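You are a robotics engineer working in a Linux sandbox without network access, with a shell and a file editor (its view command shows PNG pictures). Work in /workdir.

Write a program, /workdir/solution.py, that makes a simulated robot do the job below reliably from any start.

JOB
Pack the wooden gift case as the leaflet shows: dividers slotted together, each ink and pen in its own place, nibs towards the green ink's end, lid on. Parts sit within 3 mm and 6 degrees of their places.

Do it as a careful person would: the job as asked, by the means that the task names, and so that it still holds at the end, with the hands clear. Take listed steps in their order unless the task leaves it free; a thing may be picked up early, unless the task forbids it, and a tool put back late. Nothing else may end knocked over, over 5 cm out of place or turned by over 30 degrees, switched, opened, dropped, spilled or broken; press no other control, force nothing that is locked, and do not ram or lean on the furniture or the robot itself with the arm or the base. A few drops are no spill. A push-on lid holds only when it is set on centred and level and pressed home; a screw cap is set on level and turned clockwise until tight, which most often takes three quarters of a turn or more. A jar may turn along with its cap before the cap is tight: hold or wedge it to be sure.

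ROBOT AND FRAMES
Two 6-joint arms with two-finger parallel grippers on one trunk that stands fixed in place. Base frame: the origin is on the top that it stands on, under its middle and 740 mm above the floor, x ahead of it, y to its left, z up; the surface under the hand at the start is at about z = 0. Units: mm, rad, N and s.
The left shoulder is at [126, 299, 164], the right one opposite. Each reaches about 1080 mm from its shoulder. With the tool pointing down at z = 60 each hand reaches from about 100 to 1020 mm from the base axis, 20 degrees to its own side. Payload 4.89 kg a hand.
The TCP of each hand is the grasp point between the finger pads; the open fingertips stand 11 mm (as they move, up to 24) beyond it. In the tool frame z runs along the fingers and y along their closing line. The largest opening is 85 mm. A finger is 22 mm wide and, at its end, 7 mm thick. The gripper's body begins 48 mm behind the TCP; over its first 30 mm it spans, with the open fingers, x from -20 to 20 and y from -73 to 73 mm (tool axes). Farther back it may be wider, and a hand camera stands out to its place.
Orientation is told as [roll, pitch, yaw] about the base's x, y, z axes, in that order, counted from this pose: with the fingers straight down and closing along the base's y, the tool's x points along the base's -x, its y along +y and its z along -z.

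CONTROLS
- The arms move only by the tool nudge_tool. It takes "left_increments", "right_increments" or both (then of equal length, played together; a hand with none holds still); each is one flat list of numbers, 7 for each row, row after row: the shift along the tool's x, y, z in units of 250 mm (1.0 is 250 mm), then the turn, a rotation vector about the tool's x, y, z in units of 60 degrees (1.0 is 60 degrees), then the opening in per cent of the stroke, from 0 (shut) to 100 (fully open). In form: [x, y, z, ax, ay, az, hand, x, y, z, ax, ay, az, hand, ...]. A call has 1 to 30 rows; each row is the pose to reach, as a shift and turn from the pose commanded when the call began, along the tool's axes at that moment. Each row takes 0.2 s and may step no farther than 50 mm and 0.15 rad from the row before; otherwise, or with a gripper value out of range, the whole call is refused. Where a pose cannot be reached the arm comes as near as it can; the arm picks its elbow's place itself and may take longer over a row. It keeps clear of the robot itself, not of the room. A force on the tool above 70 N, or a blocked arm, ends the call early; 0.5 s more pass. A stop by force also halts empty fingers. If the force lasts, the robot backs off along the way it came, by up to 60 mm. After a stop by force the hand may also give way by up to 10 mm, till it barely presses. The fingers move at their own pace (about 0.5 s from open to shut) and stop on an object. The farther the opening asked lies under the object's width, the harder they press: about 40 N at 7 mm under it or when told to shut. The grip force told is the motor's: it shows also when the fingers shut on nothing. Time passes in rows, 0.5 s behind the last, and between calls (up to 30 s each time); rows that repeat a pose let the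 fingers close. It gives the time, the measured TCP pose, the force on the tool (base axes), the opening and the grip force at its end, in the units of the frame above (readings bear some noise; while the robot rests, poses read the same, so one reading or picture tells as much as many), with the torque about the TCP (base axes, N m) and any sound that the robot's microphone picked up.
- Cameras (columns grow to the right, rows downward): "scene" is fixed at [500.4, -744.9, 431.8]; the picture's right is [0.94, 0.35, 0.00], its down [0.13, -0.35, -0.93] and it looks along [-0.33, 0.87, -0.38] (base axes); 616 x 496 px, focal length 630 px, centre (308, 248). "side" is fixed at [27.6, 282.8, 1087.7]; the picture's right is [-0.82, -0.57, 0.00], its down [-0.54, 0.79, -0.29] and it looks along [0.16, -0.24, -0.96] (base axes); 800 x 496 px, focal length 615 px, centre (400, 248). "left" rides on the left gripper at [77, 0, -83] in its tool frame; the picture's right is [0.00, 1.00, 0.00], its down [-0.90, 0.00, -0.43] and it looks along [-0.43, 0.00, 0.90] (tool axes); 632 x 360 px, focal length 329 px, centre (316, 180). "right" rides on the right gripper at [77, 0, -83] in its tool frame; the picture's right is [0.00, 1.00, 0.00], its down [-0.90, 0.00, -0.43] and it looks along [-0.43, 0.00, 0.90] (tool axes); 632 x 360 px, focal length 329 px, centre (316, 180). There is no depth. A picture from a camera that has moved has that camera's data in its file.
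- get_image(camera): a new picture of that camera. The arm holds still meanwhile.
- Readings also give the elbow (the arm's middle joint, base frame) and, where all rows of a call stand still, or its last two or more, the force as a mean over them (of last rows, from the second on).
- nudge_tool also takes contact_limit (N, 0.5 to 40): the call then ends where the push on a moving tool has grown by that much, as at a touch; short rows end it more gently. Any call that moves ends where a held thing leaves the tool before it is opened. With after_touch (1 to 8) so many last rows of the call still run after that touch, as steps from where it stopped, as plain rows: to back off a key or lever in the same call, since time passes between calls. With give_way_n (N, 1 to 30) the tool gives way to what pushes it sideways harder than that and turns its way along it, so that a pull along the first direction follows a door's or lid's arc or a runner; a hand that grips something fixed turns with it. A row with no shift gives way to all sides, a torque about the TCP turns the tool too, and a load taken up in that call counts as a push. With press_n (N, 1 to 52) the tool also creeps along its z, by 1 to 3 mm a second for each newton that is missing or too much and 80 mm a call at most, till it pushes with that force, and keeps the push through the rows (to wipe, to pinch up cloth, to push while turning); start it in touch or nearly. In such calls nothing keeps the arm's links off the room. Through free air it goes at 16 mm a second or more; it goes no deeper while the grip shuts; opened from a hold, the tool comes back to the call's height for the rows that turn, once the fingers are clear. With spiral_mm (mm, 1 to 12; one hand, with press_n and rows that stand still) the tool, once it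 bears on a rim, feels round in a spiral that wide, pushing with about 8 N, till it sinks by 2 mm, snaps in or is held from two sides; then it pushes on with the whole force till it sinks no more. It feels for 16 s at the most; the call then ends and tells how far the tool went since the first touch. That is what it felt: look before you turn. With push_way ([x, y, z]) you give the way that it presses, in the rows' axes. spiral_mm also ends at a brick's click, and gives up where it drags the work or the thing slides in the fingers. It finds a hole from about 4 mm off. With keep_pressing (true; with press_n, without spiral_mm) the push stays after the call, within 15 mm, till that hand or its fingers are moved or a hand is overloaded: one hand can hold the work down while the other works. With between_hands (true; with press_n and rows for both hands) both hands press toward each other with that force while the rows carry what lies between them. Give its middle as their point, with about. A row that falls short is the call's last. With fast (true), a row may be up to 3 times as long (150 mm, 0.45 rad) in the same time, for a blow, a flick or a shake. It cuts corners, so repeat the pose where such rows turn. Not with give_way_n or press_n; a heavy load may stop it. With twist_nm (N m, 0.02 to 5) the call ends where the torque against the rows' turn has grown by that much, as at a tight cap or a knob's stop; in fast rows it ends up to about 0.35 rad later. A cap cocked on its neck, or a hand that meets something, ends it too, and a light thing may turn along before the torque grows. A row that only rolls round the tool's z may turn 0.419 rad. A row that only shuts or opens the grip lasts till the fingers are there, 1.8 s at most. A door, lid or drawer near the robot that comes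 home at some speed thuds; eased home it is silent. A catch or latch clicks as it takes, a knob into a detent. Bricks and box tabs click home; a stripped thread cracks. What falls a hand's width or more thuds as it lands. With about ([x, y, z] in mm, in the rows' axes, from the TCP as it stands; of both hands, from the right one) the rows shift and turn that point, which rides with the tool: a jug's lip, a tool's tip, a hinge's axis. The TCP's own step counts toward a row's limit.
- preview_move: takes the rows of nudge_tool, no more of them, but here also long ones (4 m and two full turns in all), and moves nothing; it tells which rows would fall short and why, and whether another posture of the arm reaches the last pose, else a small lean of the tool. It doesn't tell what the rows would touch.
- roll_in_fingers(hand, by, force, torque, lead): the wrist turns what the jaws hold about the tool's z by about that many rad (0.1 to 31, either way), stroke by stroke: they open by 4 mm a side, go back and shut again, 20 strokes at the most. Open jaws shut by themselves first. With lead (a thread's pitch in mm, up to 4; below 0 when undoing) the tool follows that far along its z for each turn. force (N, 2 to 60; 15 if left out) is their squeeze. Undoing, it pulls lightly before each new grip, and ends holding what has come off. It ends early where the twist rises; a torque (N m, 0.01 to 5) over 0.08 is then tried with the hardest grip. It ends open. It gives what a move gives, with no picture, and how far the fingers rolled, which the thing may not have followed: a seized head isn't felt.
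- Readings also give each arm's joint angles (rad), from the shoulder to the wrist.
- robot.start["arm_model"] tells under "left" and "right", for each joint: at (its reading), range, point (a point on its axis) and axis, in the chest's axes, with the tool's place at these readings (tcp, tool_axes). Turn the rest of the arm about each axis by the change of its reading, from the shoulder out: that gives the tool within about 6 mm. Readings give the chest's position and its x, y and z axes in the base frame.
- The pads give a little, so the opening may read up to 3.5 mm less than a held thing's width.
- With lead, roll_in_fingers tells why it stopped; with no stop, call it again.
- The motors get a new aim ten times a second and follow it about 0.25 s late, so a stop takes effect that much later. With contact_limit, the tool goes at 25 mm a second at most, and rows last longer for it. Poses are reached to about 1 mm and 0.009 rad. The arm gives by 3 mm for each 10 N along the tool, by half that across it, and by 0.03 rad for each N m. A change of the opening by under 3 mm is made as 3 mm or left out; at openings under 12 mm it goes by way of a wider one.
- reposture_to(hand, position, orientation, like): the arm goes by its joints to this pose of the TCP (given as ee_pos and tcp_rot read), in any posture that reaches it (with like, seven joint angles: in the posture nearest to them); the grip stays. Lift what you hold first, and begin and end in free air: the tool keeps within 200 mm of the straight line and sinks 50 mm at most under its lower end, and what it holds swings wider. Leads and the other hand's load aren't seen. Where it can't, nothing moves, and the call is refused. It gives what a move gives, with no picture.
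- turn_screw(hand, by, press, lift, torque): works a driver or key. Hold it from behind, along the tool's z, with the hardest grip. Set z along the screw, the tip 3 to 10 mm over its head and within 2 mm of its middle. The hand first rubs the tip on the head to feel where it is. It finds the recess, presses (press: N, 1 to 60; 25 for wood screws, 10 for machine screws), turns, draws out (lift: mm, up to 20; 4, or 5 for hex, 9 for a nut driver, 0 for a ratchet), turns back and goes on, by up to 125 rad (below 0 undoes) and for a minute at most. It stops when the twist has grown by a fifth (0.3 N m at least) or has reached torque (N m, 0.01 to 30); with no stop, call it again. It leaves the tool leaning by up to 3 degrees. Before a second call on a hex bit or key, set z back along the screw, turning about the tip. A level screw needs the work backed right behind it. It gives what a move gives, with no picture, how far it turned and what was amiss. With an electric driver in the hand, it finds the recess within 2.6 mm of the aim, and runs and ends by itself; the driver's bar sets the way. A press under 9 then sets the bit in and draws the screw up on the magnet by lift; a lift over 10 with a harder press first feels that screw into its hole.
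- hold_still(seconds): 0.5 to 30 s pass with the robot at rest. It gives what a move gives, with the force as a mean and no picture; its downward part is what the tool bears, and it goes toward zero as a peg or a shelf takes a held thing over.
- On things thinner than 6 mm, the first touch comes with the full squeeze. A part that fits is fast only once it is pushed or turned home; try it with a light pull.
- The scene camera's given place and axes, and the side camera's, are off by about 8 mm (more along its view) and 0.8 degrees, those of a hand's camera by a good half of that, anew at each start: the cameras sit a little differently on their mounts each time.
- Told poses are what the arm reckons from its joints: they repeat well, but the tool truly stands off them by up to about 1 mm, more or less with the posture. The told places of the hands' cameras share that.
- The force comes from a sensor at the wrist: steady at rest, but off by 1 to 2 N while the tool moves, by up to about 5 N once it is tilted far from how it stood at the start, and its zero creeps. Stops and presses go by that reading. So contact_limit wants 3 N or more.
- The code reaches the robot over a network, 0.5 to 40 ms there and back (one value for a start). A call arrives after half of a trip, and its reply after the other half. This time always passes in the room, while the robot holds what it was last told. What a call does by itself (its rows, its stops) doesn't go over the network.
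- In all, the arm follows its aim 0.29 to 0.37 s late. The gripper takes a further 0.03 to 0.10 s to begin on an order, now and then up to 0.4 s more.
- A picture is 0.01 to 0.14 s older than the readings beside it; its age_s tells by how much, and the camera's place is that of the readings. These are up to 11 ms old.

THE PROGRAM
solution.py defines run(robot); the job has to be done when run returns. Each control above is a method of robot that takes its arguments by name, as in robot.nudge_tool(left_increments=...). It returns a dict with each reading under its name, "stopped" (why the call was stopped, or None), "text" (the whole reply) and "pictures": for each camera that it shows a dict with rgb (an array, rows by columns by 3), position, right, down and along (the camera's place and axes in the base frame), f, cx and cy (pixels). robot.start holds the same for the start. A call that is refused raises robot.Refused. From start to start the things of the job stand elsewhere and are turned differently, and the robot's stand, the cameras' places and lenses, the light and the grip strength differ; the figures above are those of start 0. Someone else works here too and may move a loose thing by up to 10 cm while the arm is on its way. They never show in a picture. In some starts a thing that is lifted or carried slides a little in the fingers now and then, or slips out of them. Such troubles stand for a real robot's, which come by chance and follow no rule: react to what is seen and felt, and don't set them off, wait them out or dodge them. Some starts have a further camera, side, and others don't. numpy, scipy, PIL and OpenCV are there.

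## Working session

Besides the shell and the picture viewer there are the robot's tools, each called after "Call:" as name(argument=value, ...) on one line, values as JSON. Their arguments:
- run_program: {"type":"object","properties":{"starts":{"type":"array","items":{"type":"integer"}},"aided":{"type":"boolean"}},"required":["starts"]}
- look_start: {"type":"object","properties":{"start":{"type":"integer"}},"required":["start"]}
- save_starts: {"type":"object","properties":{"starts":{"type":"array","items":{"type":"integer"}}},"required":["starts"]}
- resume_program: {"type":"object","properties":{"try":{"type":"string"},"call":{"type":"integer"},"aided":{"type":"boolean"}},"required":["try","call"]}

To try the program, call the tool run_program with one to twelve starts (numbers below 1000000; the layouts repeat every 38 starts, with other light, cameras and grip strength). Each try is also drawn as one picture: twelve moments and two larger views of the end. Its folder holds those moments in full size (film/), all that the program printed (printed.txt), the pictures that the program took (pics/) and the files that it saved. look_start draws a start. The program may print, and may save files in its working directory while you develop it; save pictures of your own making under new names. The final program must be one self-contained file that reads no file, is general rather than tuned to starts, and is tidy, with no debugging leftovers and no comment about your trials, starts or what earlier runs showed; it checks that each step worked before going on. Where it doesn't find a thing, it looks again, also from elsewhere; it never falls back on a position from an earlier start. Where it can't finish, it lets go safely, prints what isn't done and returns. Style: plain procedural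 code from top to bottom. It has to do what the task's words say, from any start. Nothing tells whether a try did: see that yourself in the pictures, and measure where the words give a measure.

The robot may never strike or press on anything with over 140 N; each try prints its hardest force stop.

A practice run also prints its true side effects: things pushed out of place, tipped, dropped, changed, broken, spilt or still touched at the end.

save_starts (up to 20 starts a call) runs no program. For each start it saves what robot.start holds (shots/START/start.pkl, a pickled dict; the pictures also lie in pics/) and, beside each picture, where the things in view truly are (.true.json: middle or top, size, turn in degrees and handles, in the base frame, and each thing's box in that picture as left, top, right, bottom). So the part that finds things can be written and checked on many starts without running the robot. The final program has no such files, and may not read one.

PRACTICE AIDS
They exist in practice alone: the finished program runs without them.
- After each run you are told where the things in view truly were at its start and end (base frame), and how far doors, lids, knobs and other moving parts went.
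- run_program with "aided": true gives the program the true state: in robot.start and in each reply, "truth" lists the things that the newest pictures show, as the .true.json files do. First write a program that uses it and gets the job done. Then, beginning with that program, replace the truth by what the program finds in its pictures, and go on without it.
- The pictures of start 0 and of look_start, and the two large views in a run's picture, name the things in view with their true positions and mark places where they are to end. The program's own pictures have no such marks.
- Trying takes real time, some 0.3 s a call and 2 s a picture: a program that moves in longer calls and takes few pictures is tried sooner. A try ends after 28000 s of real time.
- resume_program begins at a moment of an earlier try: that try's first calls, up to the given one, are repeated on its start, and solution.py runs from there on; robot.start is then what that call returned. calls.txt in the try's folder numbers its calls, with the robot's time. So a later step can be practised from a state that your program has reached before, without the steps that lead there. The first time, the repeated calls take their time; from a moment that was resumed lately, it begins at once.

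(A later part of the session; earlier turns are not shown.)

Call:
run_program(starts=[112,113,114,116,121,122,126,128,135,138,139,140])

```text
start 112: the program ran to its end; ended at 782 s after 532 calls; force stops 0; side effects: none; picture: runs/040_start112/film.png
truly, at the start (base frame, mm): wooden gift case middle [417.0, -43.0, 18.0], turned -91.0 degrees; long divider middle [365.0, 200.0, 19.0], turned -90.0 degrees; long divider middle [405.0, 200.0, 19.0], turned -90.0 degrees; notched divider middle [245.0, 200.0, 19.0], turned -90.0 degrees; notched divider middle [285.0, 200.0, 19.0], turned -90.0 degrees; notched divider middle [325.0, 200.0, 19.0], turned -90.0 degrees; small red ink bottle middle [254.0, -183.0, 26.0], turned 157.0 degrees; small orange ink bottle middle [496.0, -211.0, 26.0], turned -125.0 degrees; small yellow ink bottle middle [165.0, -96.0, 26.0], turned -10.0 degrees; small green ink bottle middle [236.0, -106.0, 26.0], turned 47.0 degrees; small teal ink bottle middle [222.0, -457.0, 26.0], turned -25.0 degrees; small blue ink bottle middle [308.0, -534.0, 26.0], turned -172.0 degrees; small purple ink bottle middle [200.0, 33.0, 26.0], turned 106.0 degrees; small pink ink bottle middle [429.0, -298.0, 26.0], turned 17.0 degrees; blue gift pen middle [468.0, 240.0, 23.0], turned -90.0 degrees; red gift pen middle [512.0, 240.0, 23.0], turned -90.0 degrees
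truly, at the end (base frame, mm): wooden gift case middle [403.0, -41.0, 18.0], turned -91.0 degrees; long divider middle [436.0, -42.0, 20.0], turned -91.0 degrees; long divider middle [372.0, -41.0, 20.0], turned -91.0 degrees; notched divider middle [402.0, -85.0, 20.0], turned -1.0 degrees; notched divider middle [405.0, 2.0, 20.0], turned -1.0 degrees; notched divider middle [403.0, -41.0, 20.0], turned -1.0 degrees; small red ink bottle middle [347.0, -106.0, 31.0], turned 165.0 degrees; small orange ink bottle middle [349.0, -62.0, 31.0], turned -96.0 degrees; small yellow ink bottle middle [350.0, -19.0, 31.0], turned -21.0 degrees; small green ink bottle middle [351.0, 25.0, 31.0], turned 56.0 degrees; small teal ink bottle middle [454.0, -109.0, 31.0], turned -177.0 degrees; small blue ink bottle middle [456.0, -65.0, 31.0], turned -84.0 degrees; small purple ink bottle middle [458.0, -21.0, 31.0], turned 75.0 degrees; small pink ink bottle middle [459.0, 23.0, 31.0], turned 46.0 degrees; blue gift pen middle [391.0, -43.0, 30.0], turned 90.0 degrees; red gift pen middle [415.0, -43.0, 30.0], turned 87.0 degrees
lid: it slipped out of the fingers
The case is packed and closed.

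start 113: the program ran to its end; ended at 748 s after 511 calls; force stops 0; side effects: none; picture: runs/040_start113/film.png
truly, at the start (base frame, mm): wooden gift case middle [413.0, 25.0, 18.0], turned -162.0 degrees; long divider middle [365.0, 300.0, 19.0], turned -90.0 degrees; long divider middle [405.0, 300.0, 19.0], turned -90.0 degrees; notched divider middle [245.0, 300.0, 19.0], turned -90.0 degrees; notched divider middle [285.0, 300.0, 19.0], turned -90.0 degrees; notched divider middle [325.0, 300.0, 19.0], turned -90.0 degrees; small red ink bottle middle [387.0, -455.0, 26.0], turned 177.0 degrees; small orange ink bottle middle [271.0, -227.0, 26.0], turned -130.0 degrees; small yellow ink bottle middle [113.0, -308.0, 26.0], turned -26.0 degrees; small green ink bottle middle [82.0, -89.0, 26.0], turned 127.0 degrees; small teal ink bottle middle [237.0, -116.0, 26.0], turned 49.0 degrees; small blue ink bottle middle [147.0, -16.0, 26.0], turned -121.0 degrees; small purple ink bottle middle [154.0, -255.0, 26.0], turned 15.0 degrees; small pink ink bottle middle [232.0, 11.0, 26.0], turned 119.0 degrees; blue gift pen middle [468.0, 342.0, 23.0], turned -89.0 degrees; red gift pen middle [512.0, 340.0, 23.0], turned -90.0 degrees
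truly, at the end (base frame, mm): wooden gift case middle [408.0, 34.0, 18.0], turned -163.0 degrees; long divider middle [417.0, 3.0, 20.0], turned -163.0 degrees; long divider middle [398.0, 64.0, 20.0], turned -163.0 degrees; notched divider middle [366.0, 20.0, 20.0], turned 107.0 degrees; notched divider middle [450.0, 47.0, 20.0], turned -73.0 degrees; notched divider middle [407.0, 33.0, 20.0], turned 107.0 degrees; small red ink bottle middle [328.0, 66.0, 31.0], turned -105.0 degrees; small orange ink bottle middle [370.0, 78.0, 31.0], turned -112.0 degrees; small yellow ink bottle middle [411.0, 92.0, 31.0], turned 131.0 degrees; small green ink bottle middle [453.0, 105.0, 31.0], turned 64.0 degrees; small teal ink bottle middle [360.0, -37.0, 31.0], turned 46.0 degrees; small blue ink bottle middle [402.0, -24.0, 31.0], turned 116.0 degrees; small purple ink bottle middle [445.0, -10.0, 31.0], turned 172.0 degrees; small pink ink bottle middle [486.0, 2.0, 31.0], turned 96.0 degrees; blue gift pen middle [404.0, 45.0, 30.0], turned 17.0 degrees; red gift pen middle [411.0, 21.0, 30.0], turned 18.0 degrees
The case is packed and closed.

start 114: the program ran to its end; ended at 1019 s after 747 calls; force stops 0; side effects: none; picture: runs/040_start114/film.png
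truly, at the start (base frame, mm): wooden gift case middle [213.0, 96.0, 18.0], turned 64.0 degrees; long divider middle [315.0, 350.0, 19.0], turned -90.0 degrees; long divider middle [355.0, 350.0, 19.0], turned -90.0 degrees; notched divider middle [195.0, 350.0, 19.0], turned -90.0 degrees; notched divider middle [235.0, 350.0, 19.0], turned -90.0 degrees; notched divider middle [275.0, 350.0, 19.0], turned -90.0 degrees; small red ink bottle middle [172.0, -264.0, 26.0], turned -130.0 degrees; small orange ink bottle middle [224.0, -184.0, 26.0], turned -168.0 degrees; small yellow ink bottle middle [471.0, 11.0, 26.0], turned -37.0 degrees; small green ink bottle middle [430.0, 138.0, 26.0], turned 153.0 degrees; small teal ink bottle middle [38.0, -251.0, 26.0], turned -113.0 degrees; small blue ink bottle middle [236.0, -116.0, 26.0], turned 141.0 degrees; small purple ink bottle middle [122.0, -171.0, 26.0], turned 9.0 degrees; small pink ink bottle middle [156.0, -73.0, 26.0], turned 100.0 degrees; blue gift pen middle [418.0, 411.0, 23.0], turned -172.0 degrees; red gift pen middle [460.0, 387.0, 23.0], turned -88.0 degrees
truly, at the end (base frame, mm): wooden gift case middle [215.0, 101.0, 18.0], turned 64.0 degrees; long divider middle [244.0, 88.0, 20.0], turned 64.0 degrees; long divider middle [186.0, 115.0, 20.0], turned 64.0 degrees; notched divider middle [196.0, 62.0, 20.0], turned -25.0 degrees; notched divider middle [235.0, 141.0, 20.0], turned 154.0 degrees; notched divider middle [215.0, 101.0, 20.0], turned -26.0 degrees; small red ink bottle middle [139.0, 65.0, 31.0], turned -146.0 degrees; small orange ink bottle middle [158.0, 105.0, 31.0], turned -164.0 degrees; small yellow ink bottle middle [176.0, 144.0, 31.0], turned -32.0 degrees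; small green ink bottle middle [195.0, 184.0, 31.0], turned 137.0 degrees; small teal ink bottle middle [236.0, 18.0, 31.0], turned -88.0 degrees; small blue ink bottle middle [255.0, 58.0, 31.0], turned -178.0 degrees; small purple ink bottle middle [274.0, 98.0, 31.0], turned 53.0 degrees; small pink ink bottle middle [293.0, 137.0, 31.0], turned 144.0 degrees; blue gift pen middle [204.0, 106.0, 30.0], turned 67.0 degrees; red gift pen middle [226.0, 96.0, 30.0], turned 58.0 degrees
finding the things: the pen rest is not where it was
finding the things: the pen rest is not where it was
The case is packed and closed.

start 116: the program ran to its end; ended at 811 s after 547 calls; force stops 0; side effects: none; picture: runs/040_start116/film.png
truly, at the start (base frame, mm): wooden gift case middle [300.0, 142.0, 18.0], turned 92.0 degrees; long divider middle [315.0, 350.0, 19.0], turned -90.0 degrees; long divider middle [355.0, 350.0, 19.0], turned -90.0 degrees; notched divider middle [195.0, 350.0, 19.0], turned -90.0 degrees; notched divider middle [235.0, 350.0, 19.0], turned -90.0 degrees; notched divider middle [275.0, 350.0, 19.0], turned -90.0 degrees; small red ink bottle middle [172.0, -19.0, 26.0], turned 157.0 degrees; small orange ink bottle middle [144.0, -292.0, 26.0], turned -21.0 degrees; small yellow ink bottle middle [274.0, -386.0, 26.0], turned 59.0 degrees; small green ink bottle middle [421.0, -22.0, 26.0], turned -167.0 degrees; small teal ink bottle middle [165.0, -141.0, 26.0], turned -6.0 degrees; small blue ink bottle middle [53.0, 85.0, 26.0], turned 7.0 degrees; small purple ink bottle middle [323.0, -22.0, 26.0], turned -46.0 degrees; small pink ink bottle middle [152.0, 111.0, 26.0], turned 13.0 degrees; blue gift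 pen middle [418.0, 390.0, 23.0], turned -90.0 degrees; red gift pen middle [462.0, 390.0, 23.0], turned -90.0 degrees
truly, at the end (base frame, mm): wooden gift case middle [298.0, 139.0, 18.0], turned 91.0 degrees; long divider middle [330.0, 140.0, 20.0], turned 91.0 degrees; long divider middle [266.0, 138.0, 20.0], turned 91.0 degrees; notched divider middle [299.0, 95.0, 20.0], turned 1.0 degrees; notched divider middle [297.0, 183.0, 20.0], turned -179.0 degrees; notched divider middle [298.0, 139.0, 20.0], turned 2.0 degrees; small red ink bottle middle [246.0, 71.0, 31.0], turned 169.0 degrees; small orange ink bottle middle [244.0, 114.0, 31.0], turned 71.0 degrees; small yellow ink bottle middle [244.0, 158.0, 31.0], turned -69.0 degrees; small green ink bottle middle [242.0, 203.0, 31.0], turned -156.0 degrees; small teal ink bottle middle [353.0, 74.0, 31.0], turned 26.0 degrees; small blue ink bottle middle [352.0, 118.0, 31.0], turned 78.0 degrees; small purple ink bottle middle [351.0, 162.0, 31.0], turned -34.0 degrees; small pink ink bottle middle [350.0, 205.0, 31.0], turned 44.0 degrees; blue gift pen middle [286.0, 138.0, 30.0], turned 96.0 degrees; red gift pen middle [312.0, 138.0, 30.0], turned 90.0 degrees
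The case is packed and closed.

start 121: the program ran to its end; ended at 848 s after 570 calls; force stops 0; side effects: none; picture: runs/040_start121/film.png
truly, at the start (base frame, mm): wooden gift case middle [363.0, 156.0, 18.0], turned 158.0 degrees; long divider middle [365.0, 400.0, 19.0], turned -90.0 degrees; long divider middle [405.0, 400.0, 19.0], turned -90.0 degrees; notched divider middle [245.0, 400.0, 19.0], turned -90.0 degrees; notched divider middle [285.0, 400.0, 19.0], turned -90.0 degrees; notched divider middle [325.0, 400.0, 19.0], turned -90.0 degrees; small red ink bottle middle [434.0, 1.0, 26.0], turned -136.0 degrees; small orange ink bottle middle [253.0, -270.0, 26.0], turned -116.0 degrees; small yellow ink bottle middle [288.0, 8.0, 26.0], turned 91.0 degrees; small green ink bottle middle [208.0, 207.0, 26.0], turned -173.0 degrees; small teal ink bottle middle [223.0, -363.0, 26.0], turned 87.0 degrees; small blue ink bottle middle [224.0, -58.0, 26.0], turned 16.0 degrees; small purple ink bottle middle [38.0, -240.0, 26.0], turned 148.0 degrees; small pink ink bottle middle [198.0, 56.0, 26.0], turned -109.0 degrees; blue gift pen middle [471.0, 441.0, 23.0], turned -22.0 degrees; red gift pen middle [513.0, 463.0, 23.0], turned 77.0 degrees
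truly, at the end (base frame, mm): wooden gift case middle [355.0, 147.0, 18.0], turned 157.0 degrees; long divider middle [368.0, 176.0, 20.0], turned 157.0 degrees; long divider middle [343.0, 117.0, 20.0], turned 157.0 degrees; notched divider middle [396.0, 129.0, 20.0], turned -113.0 degrees; notched divider middle [314.0, 164.0, 20.0], turned 67.0 degrees; notched divider middle [355.0, 146.0, 20.0], turned -113.0 degrees; small red ink bottle middle [395.0, 71.0, 31.0], turned -119.0 degrees; small orange ink bottle middle [354.0, 88.0, 31.0], turned -93.0 degrees; small yellow ink bottle middle [314.0, 106.0, 31.0], turned 109.0 degrees; small green ink bottle middle [274.0, 123.0, 31.0], turned -176.0 degrees; small teal ink bottle middle [437.0, 171.0, 31.0], turned -96.0 degrees; small blue ink bottle middle [397.0, 188.0, 31.0], turned 33.0 degrees; small purple ink bottle middle [356.0, 204.0, 31.0], turned -55.0 degrees; small pink ink bottle middle [315.0, 222.0, 31.0], turned -52.0 degrees; blue gift pen middle [351.0, 135.0, 30.0], turned 158.0 degrees; red gift pen middle [361.0, 158.0, 30.0], turned 143.0 degrees
orange ink: it is not where it was seen before
orange ink: it is not where it was seen before
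The case is packed and closed.

start 122: the program ran to its end; ended at 799 s after 534 calls; force stops 0; side effects: none; picture: runs/040_start122/film.png
truly, at the start (base frame, mm): wooden gift case middle [227.0, 42.0, 18.0], turned 115.0 degrees; long divider middle [365.0, 300.0, 19.0], turned -90.0 degrees; long divider middle [405.0, 300.0, 19.0], turned -90.0 degrees; notched divider middle [245.0, 300.0, 19.0], turned -90.0 degrees; notched divider middle [285.0, 300.0, 19.0], turned -90.0 degrees; notched divider middle [325.0, 300.0, 19.0], turned -90.0 degrees; small red ink bottle middle [452.0, 19.0, 26.0], turned -2.0 degrees; small orange ink bottle middle [31.0, -224.0, 26.0], turned 23.0 degrees; small yellow ink bottle middle [391.0, 107.0, 26.0], turned 117.0 degrees; small green ink bottle middle [111.0, -309.0, 26.0], turned -148.0 degrees; small teal ink bottle middle [217.0, -241.0, 26.0], turned -116.0 degrees; small blue ink bottle middle [280.0, -407.0, 26.0], turned -175.0 degrees; small purple ink bottle middle [123.0, -141.0, 26.0], turned -21.0 degrees; small pink ink bottle middle [396.0, -51.0, 26.0], turned -152.0 degrees; blue gift pen middle [467.0, 364.0, 23.0], turned 87.0 degrees; red gift pen middle [512.0, 340.0, 23.0], turned -90.0 degrees
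truly, at the end (base frame, mm): wooden gift case middle [229.0, 45.0, 18.0], turned 116.0 degrees; long divider middle [257.0, 58.0, 20.0], turned 116.0 degrees; long divider middle [200.0, 31.0, 20.0], turned 115.0 degrees; notched divider middle [248.0, 5.0, 20.0], turned 25.0 degrees; notched divider middle [210.0, 85.0, 20.0], turned 26.0 degrees; notched divider middle [228.0, 45.0, 20.0], turned -154.0 degrees; small red ink bottle middle [210.0, -38.0, 31.0], turned -26.0 degrees; small orange ink bottle middle [190.0, 2.0, 31.0], turned 39.0 degrees; small yellow ink bottle middle [171.0, 41.0, 31.0], turned 93.0 degrees; small green ink bottle middle [152.0, 81.0, 31.0], turned -172.0 degrees; small teal ink bottle middle [306.0, 8.0, 31.0], turned -61.0 degrees; small blue ink bottle middle [286.0, 47.0, 31.0], turned -120.0 degrees; small purple ink bottle middle [268.0, 88.0, 31.0], turned -5.0 degrees; small pink ink bottle middle [249.0, 128.0, 31.0], turned -96.0 degrees; blue gift pen middle [218.0, 39.0, 30.0], turned 113.0 degrees; red gift pen middle [241.0, 50.0, 30.0], turned 116.0 degrees
The case is packed and closed.

start 126: the program ran to its end; ended at 830 s after 560 calls; force stops 0; side effects: none; picture: runs/040_start126/film.png
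truly, at the start (base frame, mm): wooden gift case middle [333.0, 127.0, 18.0], turned -79.0 degrees; long divider middle [365.0, 400.0, 19.0], turned -90.0 degrees; long divider middle [405.0, 400.0, 19.0], turned -90.0 degrees; notched divider middle [245.0, 400.0, 19.0], turned -90.0 degrees; notched divider middle [285.0, 400.0, 19.0], turned -90.0 degrees; notched divider middle [325.0, 400.0, 19.0], turned -90.0 degrees; small red ink bottle middle [449.0, -91.0, 26.0], turned -19.0 degrees; small orange ink bottle middle [158.0, -197.0, 26.0], turned 159.0 degrees; small yellow ink bottle middle [196.0, -52.0, 26.0], turned -160.0 degrees; small green ink bottle middle [122.0, 134.0, 26.0], turned -8.0 degrees; small teal ink bottle middle [183.0, 46.0, 26.0], turned -60.0 degrees; small blue ink bottle middle [336.0, -123.0, 26.0], turned -21.0 degrees; small purple ink bottle middle [413.0, -19.0, 26.0], turned -79.0 degrees; small pink ink bottle middle [470.0, 128.0, 26.0], turned -91.0 degrees; blue gift pen middle [468.0, 440.0, 23.0], turned -90.0 degrees; red gift pen middle [512.0, 440.0, 23.0], turned -90.0 degrees
truly, at the end (base frame, mm): wooden gift case middle [322.0, 131.0, 18.0], turned -80.0 degrees; long divider middle [354.0, 137.0, 20.0], turned 100.0 degrees; long divider middle [291.0, 125.0, 20.0], turned 100.0 degrees; notched divider middle [330.0, 87.0, 20.0], turned -169.0 degrees; notched divider middle [314.0, 174.0, 20.0], turned 10.0 degrees; notched divider middle [322.0, 130.0, 20.0], turned -169.0 degrees; small red ink bottle middle [281.0, 56.0, 31.0], turned -19.0 degrees; small orange ink bottle middle [272.0, 99.0, 31.0], turned 180.0 degrees; small yellow ink bottle middle [265.0, 142.0, 31.0], turned -140.0 degrees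; small green ink bottle middle [258.0, 185.0, 31.0], turned -7.0 degrees; small teal ink bottle middle [387.0, 76.0, 31.0], turned -39.0 degrees; small blue ink bottle middle [379.0, 119.0, 31.0], turned 19.0 degrees; small purple ink bottle middle [371.0, 162.0, 31.0], turned -59.0 degrees; small pink ink bottle middle [364.0, 205.0, 31.0], turned -91.0 degrees; blue gift pen middle [309.0, 128.0, 30.0], turned 103.0 degrees; red gift pen middle [334.0, 132.0, 30.0], turned 99.0 degrees
green ink: it is not where it was seen before
The case is packed and closed.

start 128: the program ran to its end; ended at 672 s after 490 calls; force stops 0; side effects: none; picture: runs/040_start128/film.png
truly, at the start (base frame, mm): wooden gift case middle [351.0, 171.0, 18.0], turned -69.0 degrees; long divider middle [365.0, 400.0, 19.0], turned -90.0 degrees; long divider middle [405.0, 400.0, 19.0], turned -90.0 degrees; notched divider middle [245.0, 400.0, 19.0], turned -90.0 degrees; notched divider middle [285.0, 400.0, 19.0], turned -90.0 degrees; notched divider middle [325.0, 400.0, 19.0], turned -90.0 degrees; small red ink bottle middle [305.0, -122.0, 26.0], turned -47.0 degrees; small orange ink bottle middle [385.0, -33.0, 26.0], turned 4.0 degrees; small yellow ink bottle middle [179.0, -9.0, 26.0], turned -77.0 degrees; small green ink bottle middle [256.0, -42.0, 26.0], turned -93.0 degrees; small teal ink bottle middle [298.0, -264.0, 26.0], turned 128.0 degrees; small blue ink bottle middle [80.0, -145.0, 26.0], turned 119.0 degrees; small purple ink bottle middle [281.0, -338.0, 26.0], turned 61.0 degrees; small pink ink bottle middle [194.0, 218.0, 26.0], turned -37.0 degrees; blue gift pen middle [468.0, 440.0, 23.0], turned -90.0 degrees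; red gift pen middle [512.0, 440.0, 23.0], turned -90.0 degrees
truly, at the end (base frame, mm): wooden gift case middle [345.0, 172.0, 18.0], turned -69.0 degrees; long divider middle [374.0, 183.0, 20.0], turned 111.0 degrees; long divider middle [314.0, 161.0, 20.0], turned 111.0 degrees; notched divider middle [360.0, 130.0, 20.0], turned -160.0 degrees; notched divider middle [329.0, 213.0, 20.0], turned 21.0 degrees; notched divider middle [344.0, 172.0, 20.0], turned -160.0 degrees; small red ink bottle middle [305.0, -122.0, 26.0], turned -47.0 degrees; small orange ink bottle middle [385.0, -33.0, 26.0], turned 4.0 degrees; small yellow ink bottle middle [179.0, -9.0, 26.0], turned -77.0 degrees; small green ink bottle middle [256.0, -42.0, 26.0], turned -93.0 degrees; small teal ink bottle middle [298.0, -264.0, 26.0], turned 128.0 degrees; small blue ink bottle middle [80.0, -145.0, 26.0], turned 119.0 degrees; small purple ink bottle middle [281.0, -338.0, 26.0], turned 61.0 degrees; small pink ink bottle middle [194.0, 218.0, 26.0], turned -37.0 degrees; blue gift pen middle [331.0, 166.0, 30.0], turned 139.0 degrees; red gift pen middle [356.0, 175.0, 30.0], turned 107.0 degrees
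red pen: a pen is not seen in its notches
red pen: a pen is not seen in its notches
red pen: a pen is not seen in its notches
red pen: a pen is not seen in its notches
red pen: a pen is not seen in its notches
red pen: a pen is not seen in its notches
red pen: a pen is not seen in its notches
red pen: a pen is not seen in its notches
Not done: red pen, red ink, orange ink, yellow ink, green ink, teal ink, blue ink, purple ink, pink ink, lid

start 135: the program ran to its end; ended at 867 s after 579 calls; force stops 0; side effects: none; picture: runs/040_start135/film.png
truly, at the start (base frame, mm): wooden gift case middle [283.0, 151.0, 18.0], turned 85.0 degrees; long divider middle [365.0, 400.0, 19.0], turned -90.0 degrees; long divider middle [405.0, 400.0, 19.0], turned -90.0 degrees; notched divider middle [245.0, 400.0, 19.0], turned -90.0 degrees; notched divider middle [285.0, 400.0, 19.0], turned -90.0 degrees; notched divider middle [325.0, 400.0, 19.0], turned -90.0 degrees; small red ink bottle middle [392.0, -311.0, 26.0], turned -3.0 degrees; small orange ink bottle middle [98.0, -90.0, 26.0], turned -151.0 degrees; small yellow ink bottle middle [462.0, 146.0, 26.0], turned -155.0 degrees; small green ink bottle middle [183.0, 9.0, 26.0], turned -173.0 degrees; small teal ink bottle middle [441.0, 54.0, 26.0], turned 56.0 degrees; small blue ink bottle middle [215.0, -178.0, 26.0], turned 22.0 degrees; small purple ink bottle middle [246.0, -284.0, 26.0], turned 45.0 degrees; small pink ink bottle middle [209.0, -103.0, 26.0], turned -65.0 degrees; blue gift pen middle [468.0, 440.0, 23.0], turned -90.0 degrees; red gift pen middle [512.0, 412.0, 24.0], turned -95.0 degrees
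truly, at the end (base frame, mm): wooden gift case middle [285.0, 150.0, 18.0], turned 85.0 degrees; long divider middle [316.0, 147.0, 20.0], turned 85.0 degrees; long divider middle [252.0, 153.0, 20.0], turned 85.0 degrees; notched divider middle [280.0, 106.0, 20.0], turned 175.0 degrees; notched divider middle [289.0, 193.0, 20.0], turned 175.0 degrees; notched divider middle [284.0, 150.0, 20.0], turned 174.0 degrees; small red ink bottle middle [225.0, 88.0, 31.0], turned 61.0 degrees; small orange ink bottle middle [228.0, 133.0, 31.0], turned -146.0 degrees; small yellow ink bottle middle [233.0, 177.0, 31.0], turned -131.0 degrees; small green ink bottle middle [236.0, 220.0, 31.0], turned -128.0 degrees; small teal ink bottle middle [331.0, 79.0, 31.0], turned 46.0 degrees; small blue ink bottle middle [336.0, 123.0, 31.0], turned 45.0 degrees; small purple ink bottle middle [340.0, 167.0, 31.0], turned 69.0 degrees; small pink ink bottle middle [345.0, 210.0, 31.0], turned -60.0 degrees; blue gift pen middle [272.0, 150.0, 30.0], turned 87.0 degrees; red gift pen middle [296.0, 147.0, 30.0], turned 85.0 degrees
red pen: it slipped out of the fingers
teal ink: it slipped out of the fingers
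The case is packed and closed.

start 138: the program ran to its end; ended at 797 s after 560 calls; force stops 0; side effects: none; picture: runs/040_start138/film.png
truly, at the start (base frame, mm): wooden gift case middle [366.0, -42.0, 18.0], turned 94.0 degrees; long divider middle [365.0, 300.0, 19.0], turned -90.0 degrees; long divider middle [405.0, 300.0, 19.0], turned -90.0 degrees; notched divider middle [245.0, 300.0, 19.0], turned -90.0 degrees; notched divider middle [285.0, 300.0, 19.0], turned -90.0 degrees; notched divider middle [325.0, 300.0, 19.0], turned -90.0 degrees; small red ink bottle middle [260.0, -266.0, 26.0], turned 178.0 degrees; small orange ink bottle middle [353.0, -270.0, 26.0], turned -102.0 degrees; small yellow ink bottle middle [518.0, -55.0, 26.0], turned -76.0 degrees; small green ink bottle middle [66.0, -213.0, 26.0], turned 45.0 degrees; small teal ink bottle middle [157.0, -48.0, 26.0], turned -28.0 degrees; small blue ink bottle middle [179.0, -422.0, 26.0], turned -91.0 degrees; small purple ink bottle middle [185.0, 82.0, 26.0], turned 105.0 degrees; small pink ink bottle middle [227.0, -122.0, 26.0], turned -118.0 degrees; blue gift pen middle [468.0, 340.0, 23.0], turned -90.0 degrees; red gift pen middle [512.0, 340.0, 23.0], turned -90.0 degrees
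truly, at the end (base frame, mm): wooden gift case middle [355.0, -41.0, 18.0], turned 94.0 degrees; long divider middle [387.0, -39.0, 20.0], turned 94.0 degrees; long divider middle [323.0, -44.0, 20.0], turned 94.0 degrees; notched divider middle [358.0, -85.0, 20.0], turned -176.0 degrees; notched divider middle [352.0, 2.0, 20.0], turned 4.0 degrees; notched divider middle [355.0, -42.0, 20.0], turned -176.0 degrees; small red ink bottle middle [306.0, -112.0, 31.0], turned -148.0 degrees; small orange ink bottle middle [302.0, -68.0, 31.0], turned -68.0 degrees; small yellow ink bottle middle [300.0, -24.0, 31.0], turned -63.0 degrees; small green ink bottle middle [297.0, 19.0, 31.0], turned -22.0 degrees; small teal ink bottle middle [413.0, -104.0, 31.0], turned -14.0 degrees; small blue ink bottle middle [410.0, -61.0, 31.0], turned 123.0 degrees; small purple ink bottle middle [408.0, -16.0, 31.0], turned 79.0 degrees; small pink ink bottle middle [405.0, 28.0, 31.0], turned -124.0 degrees; blue gift pen middle [343.0, -44.0, 30.0], turned 95.0 degrees; red gift pen middle [368.0, -41.0, 30.0], turned 115.0 degrees
The case is packed and closed.

start 139: the program ran to its end; ended at 888 s after 573 calls; force stops 0; side effects: none; picture: runs/040_start139/film.png
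truly, at the start (base frame, mm): wooden gift case middle [365.0, 177.0, 18.0], turned -8.0 degrees; long divider middle [365.0, 400.0, 19.0], turned -90.0 degrees; long divider middle [405.0, 400.0, 19.0], turned -90.0 degrees; notched divider middle [245.0, 400.0, 19.0], turned -90.0 degrees; notched divider middle [285.0, 400.0, 19.0], turned -90.0 degrees; notched divider middle [325.0, 400.0, 19.0], turned -90.0 degrees; small red ink bottle middle [223.0, -367.0, 26.0], turned 136.0 degrees; small orange ink bottle middle [144.0, 62.0, 26.0], turned 136.0 degrees; small yellow ink bottle middle [438.0, 6.0, 26.0], turned 90.0 degrees; small green ink bottle middle [216.0, 199.0, 26.0], turned 179.0 degrees; small teal ink bottle middle [293.0, 36.0, 26.0], turned -120.0 degrees; small blue ink bottle middle [202.0, -12.0, 26.0], turned -91.0 degrees; small purple ink bottle middle [511.0, 27.0, 26.0], turned 149.0 degrees; small pink ink bottle middle [207.0, -235.0, 26.0], turned 126.0 degrees; blue gift pen middle [468.0, 440.0, 23.0], turned -90.0 degrees; red gift pen middle [512.0, 468.0, 23.0], turned 91.0 degrees
truly, at the end (base frame, mm): wooden gift case middle [354.0, 189.0, 18.0], turned -8.0 degrees; long divider middle [358.0, 220.0, 20.0], turned 172.0 degrees; long divider middle [349.0, 157.0, 20.0], turned 172.0 degrees; notched divider middle [398.0, 183.0, 20.0], turned -98.0 degrees; notched divider middle [310.0, 194.0, 20.0], turned -98.0 degrees; notched divider middle [354.0, 188.0, 20.0], turned 82.0 degrees; small red ink bottle middle [412.0, 127.0, 31.0], turned -29.0 degrees; small orange ink bottle middle [367.0, 132.0, 31.0], turned 108.0 degrees; small green ink bottle middle [281.0, 145.0, 31.0], turned 172.0 degrees; small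 teal ink bottle middle [427.0, 233.0, 31.0], turned -112.0 degrees; small blue ink bottle middle [382.0, 240.0, 31.0], turned -139.0 degrees; small purple ink bottle middle [340.0, 246.0, 31.0], turned 41.0 degrees; small pink ink bottle middle [296.0, 252.0, 31.0], turned -42.0 degrees; blue gift pen middle [353.0, 177.0, 30.0], turned 172.0 degrees; red gift pen middle [356.0, 201.0, 30.0], turned 176.0 degrees; window lid middle [354.0, 189.0, 56.0], turned 172.0 degrees
notched divider 2: it slipped out of the fingers
The case is packed and closed.

start 140: the program ran to its end; ended at 757 s after 551 calls; force stops 0; side effects: none; picture: runs/040_start140/film.png
truly, at the start (base frame, mm): wooden gift case middle [231.0, 125.0, 18.0], turned -172.0 degrees; long divider middle [365.0, 350.0, 19.0], turned -90.0 degrees; long divider middle [405.0, 350.0, 19.0], turned -90.0 degrees; notched divider middle [245.0, 350.0, 19.0], turned -90.0 degrees; notched divider middle [285.0, 350.0, 19.0], turned -90.0 degrees; notched divider middle [325.0, 350.0, 19.0], turned -90.0 degrees; small red ink bottle middle [267.0, -90.0, 26.0], turned 33.0 degrees; small orange ink bottle middle [391.0, 4.0, 26.0], turned -78.0 degrees; small yellow ink bottle middle [419.0, 139.0, 26.0], turned 137.0 degrees; small green ink bottle middle [300.0, -229.0, 26.0], turned -82.0 degrees; small teal ink bottle middle [92.0, -248.0, 26.0], turned -7.0 degrees; small blue ink bottle middle [156.0, -174.0, 26.0], turned 99.0 degrees; small purple ink bottle middle [198.0, -258.0, 26.0], turned 143.0 degrees; small pink ink bottle middle [192.0, -99.0, 26.0], turned -170.0 degrees; blue gift pen middle [468.0, 403.0, 23.0], turned -21.0 degrees; red gift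 pen middle [512.0, 390.0, 23.0], turned -90.0 degrees
truly, at the end (base frame, mm): wooden gift case middle [232.0, 122.0, 18.0], turned -171.0 degrees; long divider middle [237.0, 90.0, 20.0], turned -171.0 degrees; long divider middle [227.0, 153.0, 20.0], turned -171.0 degrees; notched divider middle [189.0, 115.0, 20.0], turned -81.0 degrees; notched divider middle [276.0, 129.0, 20.0], turned 99.0 degrees; notched divider middle [232.0, 122.0, 20.0], turned 99.0 degrees; small red ink bottle middle [159.0, 164.0, 31.0], turned 62.0 degrees; small orange ink bottle middle [202.0, 171.0, 31.0], turned -85.0 degrees; small yellow ink bottle middle [246.0, 178.0, 31.0], turned 126.0 degrees; small green ink bottle middle [289.0, 185.0, 31.0], turned 26.0 degrees; small teal ink bottle middle [176.0, 58.0, 31.0], turned 22.0 degrees; small blue ink bottle middle [220.0, 65.0, 31.0], turned 108.0 degrees; small purple ink bottle middle [264.0, 71.0, 31.0], turned 12.0 degrees; small pink ink bottle middle [306.0, 78.0, 31.0], turned -140.0 degrees; blue gift pen middle [230.0, 133.0, 30.0], turned 8.0 degrees; red gift pen middle [233.0, 110.0, 30.0], turned 7.0 degrees
orange ink: it is not where it was seen before
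The case is packed and closed.
```

```bash
cd /workdir && md5sum solution.py && cp solution.py /tmp/solution_040.py && sed -n '/^def pen_views/,/^def find_ink\|^def set_ink\|^def locate_ink/p' dev/p7_task.py | head -120; sed -n '/^def .*pen/,/^$/p' dev/p4_find.py | head -90; grep -n "^def \|^[A-Z_]* *=" dev/p4_find.py
```

```text
12761e1999907584b81da00a197ee5d5  solution.py
def pen_views(hand, frame):
    """Two pictures of a pen that has about this frame, with its length across them."""
    across = np.arctan2(frame[1][1, 1], frame[1][0, 1])
    yaws = across + vec(0, np.pi, 0.4, -0.4, np.pi + 0.4, np.pi - 0.4)
    pictures = []
    for distance, slant in ((185, 0.05), (205, 0.3)):
        facing = tool_angles(now.aim[hand][1])[0]
        pictures.append(look_at(hand, frame[0], distance, slant,
                                sorted(yaws, key=lambda yaw: np.cos(yaw - facing) < 0)))
    if not any(pictures):
        raise Trouble("the pen cannot be looked at")
    return [picture for picture in pictures if picture is not None]


def pen_seat(y):
    return frame_at(now.case, -0.5, y, PEN_HEIGHT)


def straighten_pen(hand, held, found, seat):
    """Pinches a pen in the case with the very fingertips, which clear the dividers, and slides it to its place."""
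    feel_way(hand, [tool_for(held, found)], 1.5, 4)
    set_jaws(hand, 0)
    position, axes = tool_for(held, seat)
    go(hand, vec(position[0], position[1], now.aim[hand][0][2]), axes, step=1.5)
    let_go(hand, PEN_OPENING)


def check_pens(places):
    """Measures the pens in the case and moves those that have rolled or slid to the middle of their notches."""
    for _ in range(4):
        hand = best_viewer(pen_seat(0)[0], 170)
        now.opening[hand] = 85
        pictures = pen_views(hand, pen_seat(0))
        fit = refit_box(pictures, CASE, now.case)
        if fit.share < 0.65:
            now.case, _ = look_for(hand, CASE, now.case)
            continue
        now.case = fit.place
        found = {y: find_pen(pictures, np.append(pen_seat(y)[0][:2], now.case[2]), PEN_HEIGHT, vec(10, 5),
                             np.radians(np.arange(-4, 4.1, 0.5))) for y in places}
        say("pens", [(round(float(mark), 3), to_local(now.case, np.append(place[:2], 0))[:2].round(1).tolist()) for mark, place in found.values()], [to_local(now.case, np.array(k["centre"])).round(1).tolist() for k in now.robot.last if "gift pen" in k["name"]])
        if min(mark for mark, _ in found.values()) < PEN_MARK:
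            raise Trouble("a pen is not seen in its notches")
        off = [y for y, (_, place) in found.items() if np.hypot(*(place - pen_seat(y)[0])[:2]) > 1.5]
        if not off:
            return
        for y in off:
            frame = np.append(found[y][1][:2], PEN_HEIGHT), pen_seat(y)[1]
            along = -22 - to_local(now.case, frame[0])[0] / 2
            grips = [(10 * abs(lean), grip(along, 0, -2, lean, yaw)) for lean in LEANS[:3] for yaw in (0, np.pi)]
            plan = plan_move(grips, [frame], [pen_seat(y)])
            hover(plan.hand, tool_for(plan.held, frame), PEN_OPENING)
            go(plan.hand, *raised(tool_for(plan.held, frame), 14))
            straighten_pen(plan.hand, plan.held, frame, pen_seat(y))
    raise Trouble("a pen does not stay in the middle of its notches")


def carry_pen(source, y):
    grips = [(10 * abs(lean) + cost, grip(along, 0, -13, lean, yaw)) for lean in LEANS[:3] for yaw in (0, np.pi)
             for cost, along in ((0, -17), (3, 15.5)) if abs(to_local(now.rest, shifted(source, along)[0])[0]) < 29]
    inward = y - 1.8 * np.sign(y)       # there the fingers can open beside the long divider
    plan = plan_move(grips, [source], [pen_seat(y)])
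    hand = plan.hand
    hover(hand, tool_for(plan.held, source), 24)
    held = pick_up(plan, source, 7, balls(vec(-75, 0, 0), vec(75, 0, 0), 6, 12))
    pose = bring_over(hand, held, lambda: pen_seat(inward), vec(-84, -8, -15), vec(84, 8, 7))
    go(hand, *raised(pose, 22))
    short = feel_way(hand, [raised(pose, -2.5)], 1.2, 3.5) - 2.5
    say("short", short, read(hand, "gripper_width"))
    if short > 15:
        raise Trouble("it does not go down into its notches")
    now.load[hand] = None
    set_jaws(hand, PEN_OPENING)
    held = held[0] - 11 * held[1][:, 2], held[1]
    go(hand, *raised(tool_for(held, pen_seat(inward)), 1.5), step=4)
    straighten_pen(hand, held, pen_seat(inward), pen_seat(y))


def set_pen(number, again):
    """The pens are of clear glass and look alike, so they are told by their order on the rest."""
    hand = best_viewer(np.append(now.rest[:2], 23), 170, ["left"])
    if again:
        now.rest, _ = look_for(hand, REST, now.rest)
    middle = frame_at(now.rest, 0, (22, -22)[number], 23)
    now.opening[hand] = 85
    pictures = pen_views(hand, middle)
    turns = np.radians(np.arange(-12, 12.1, 0.5))
    marks = [find_pen(pictures, vec(*middle[0][:2], now.rest[2] + way), 23, vec(45, 16), turns) for way in (0, np.pi)]
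    mark, place = max(marks, key=lambda found: found[0])
    say("pen", marks[0][0], marks[1][0], place)
    if mark > PEN_MARK:
        carry_pen(frame_at(place, z=23), PEN_ROWS[number])
    check_pens(PEN_ROWS[:number + 1])


def stands_in_case(picture, x, y):
    seat = to_base(now.case, vec(x, y, CASE_FLOOR + CAP_TOP))
    cap = fit_cap(picture, seat, 5)
    say("cap", None if cap is None else to_local(now.case, cap.middle) - [x, y, 0])
    return cap is not None and np.linalg.norm(cap.middle - seat) < 3


def find_ink(ink):
def pen_pattern():
    """Weights that reward glints and rims along a glass pen's outline and calm just outside it."""
    across, along = np.mgrid[-25:26, -213:214] * PEN_PITCH
    radius = np.interp(along, *PEN_SHAPE.T)
    outside = np.hypot(np.maximum(np.abs(across) - radius, 0), np.maximum(np.abs(along) - 79, 0))
    rim = (outside < 0.3) * (0.25 + (np.abs(across) > radius - 1.3))
    calm = ((outside > 0.9) & (outside < 3.5)) * 1.0
    rim[along < -74] *= 3
    calm[(along < -79.5) & (np.abs(across) < 2.5)] = 3
    return (rim / rim.sum() - calm / calm.sum()).astype(np.float32)

def find_pen(pictures, place, height, reach, turns):
    """A mark for the best match of a pen within reach (along, across) of place, and its middle and its nib's way."""
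    pattern, best = pen_pattern(), (0.0, place)
    half = (np.array(pattern.shape[::-1]) // 2) * PEN_PITCH + reach
    view = np.mean([glassiness(picture, place, height, half + [3, 22]) for picture in pictures], axis=0)
    middle, size = np.array(view.shape[::-1]) // 2, 2 * np.round(half / PEN_PITCH).astype(int) + 1
    for turn in turns:
        spin = about_z(turn)[:2, :2]
        warp = np.column_stack([spin, middle - spin @ (size // 2)])
        spun = cv2.warpAffine(view, warp, size.tolist(), flags=cv2.WARP_INVERSE_MAP | cv2.INTER_LINEAR)
        marks = cv2.matchTemplate(spun, pattern, cv2.TM_CCORR)
        row, column = np.unravel_index(np.argmax(marks), marks.shape)
        if marks[row, column] > best[0]:
            shift = (vec(column, row) - np.array(marks.shape[::-1]) // 2) * PEN_PITCH
            best = marks[row, column], np.append(to_base(place, np.append(spin @ shift, 0))[:2], place[2] + turn)
    return best

4:MOUNT_FIRMNESS = np.array([0.2, 0.2, 0.12, 90, 90, 90])
5:EDGE_BIAS = 0.22        # blur shifts a bright edge outward by this many pixels
6:CASE = Record(name="case", half=vec(95, 83), top=29.0, blueness=(0.7, 1.2), knob=(0.9, 1.1))
8:LID = Record(name="lid", half=vec(95, 83), top=34.0, blueness=(0.75, 1.6), knob=(0.3, 0.78))
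9:RACK = Record(name="divider rack", half=vec(110, 100), top=12.0, blueness=(0.2, 0.68), knob=(0, 9))
10:REST = Record(name="pen rest", half=vec(70, 50), top=6.0, blueness=(0.2, 0.68), knob=(0, 9))
13:def level_view(picture, image, place, height, half, pitch):
25:def to_base(place, point):
29:def to_local(place, point):
33:def below(picture):
38:def box_guesses(picture, box, count=4):
71:def box_outline(picture, box, place):
89:def slide_box(pictures, box, place, reach):
105:def fit_box(pictures, box, place, reaches=(8, 4, 2, 2), mount_too=False):
128:def refit_box(pictures, box, earlier):
133:def colour_at(picture, points):
140:def looks_like(picture, box, place):
150:def find_box(pictures, box):
167:PEN_SHAPE = np.array([[-79, 0.5], [-77, 2.0], [-40, 2.8], [0, 3.2], [15, 3.3], [21, 3.6], [31, 5.2], [36, 5.4],
169:PEN_PITCH = 0.4
172:def pen_pattern():
184:def glassiness(picture, place, height, half):
196:def find_pen(pictures, place, height, reach, turns):
217:def fit_cap(picture, middle, reach=3):
238:def find_caps(picture, height=CAP_TOP):
264:INK_HUES = {"red": 1, "orange": 24, "yellow": 49, "green": 130, "teal": 182, "blue": 228, "purple": 270, "pink": 334}
267:def saturation_of(ink):
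271:def ink_of(cap):
277:DIVIDER_HEIGHT = 29.0
278:DIVIDERS = {"long": Record(half=89.5, cuts=[(x, 7.5) for x in (-44, 0, 44)], liner=76),
282:def wood_image(picture, kind):
288:def top_image(picture, kind):
293:def divider_shift(picture, kind, frame):
```

```bash
cd /workdir && python3 - <<'E'
import cv2,numpy as np,glob,os
F=sorted(glob.glob('/workdir/runs/040_start128/pics/*.png'),key=lambda f:int(os.path.basename(f).split('_')[0]))
print([os.path.basename(f)[:-4] for f in F[-52:]])
ims=[]
for f in F[-6:]:
    im=cv2.imread(f); im=cv2.resize(im,None,fx=1.5,fy=1.5,interpolation=cv2.INTER_CUBIC); cv2.putText(im,os.path.basename(f),(4,18),0,.6,(0,255,255),2); ims.append(im)
cv2.imwrite('/workdir/view/a.png',np.vstack([np.hstack(ims[i:i+2]) for i in range(0,len(ims),2)]))
E
ls runs/040_start128/pics | tail -4; cat $(ls runs/040_start128/pics/*.json | tail -1) | head -c 600
```

```text
['272_left', '279_left', '292_left', '303_left', '316_right', '321_right', '330_right', '343_left', '347_left', '359_left', '373_left', '377_left', '383_left', '387_left', '399_left', '411_left', '415_left', '418_left', '422_left', '426_left', '429_left', '433_left', '436_left', '439_left', '443_left', '446_left', '450_left', '453_left', '456_left', '461_left', '464_left', '468_left', '471_left', '474_left', '478_left', '481_left', '485_left', '488_left', '491_left', '495_left', '498_left', '503_left', '506_left', '509_left', '513_left', '516_left', '520_left', '523_left', '526_left', '530_left', '533_left', '537_left']
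533_left.json
533_left.png
537_left.json
537_left.png
{"position": [288.9, 152.2, 225.8], "right": [-0.3476, 0.9376, 0.0045], "down": [0.8969, 0.331, 0.2935], "along": [0.2737, 0.1061, -0.956], "f": 329.3, "cx": 316.0, "cy": 180.0, "age_s": 0.095}
```

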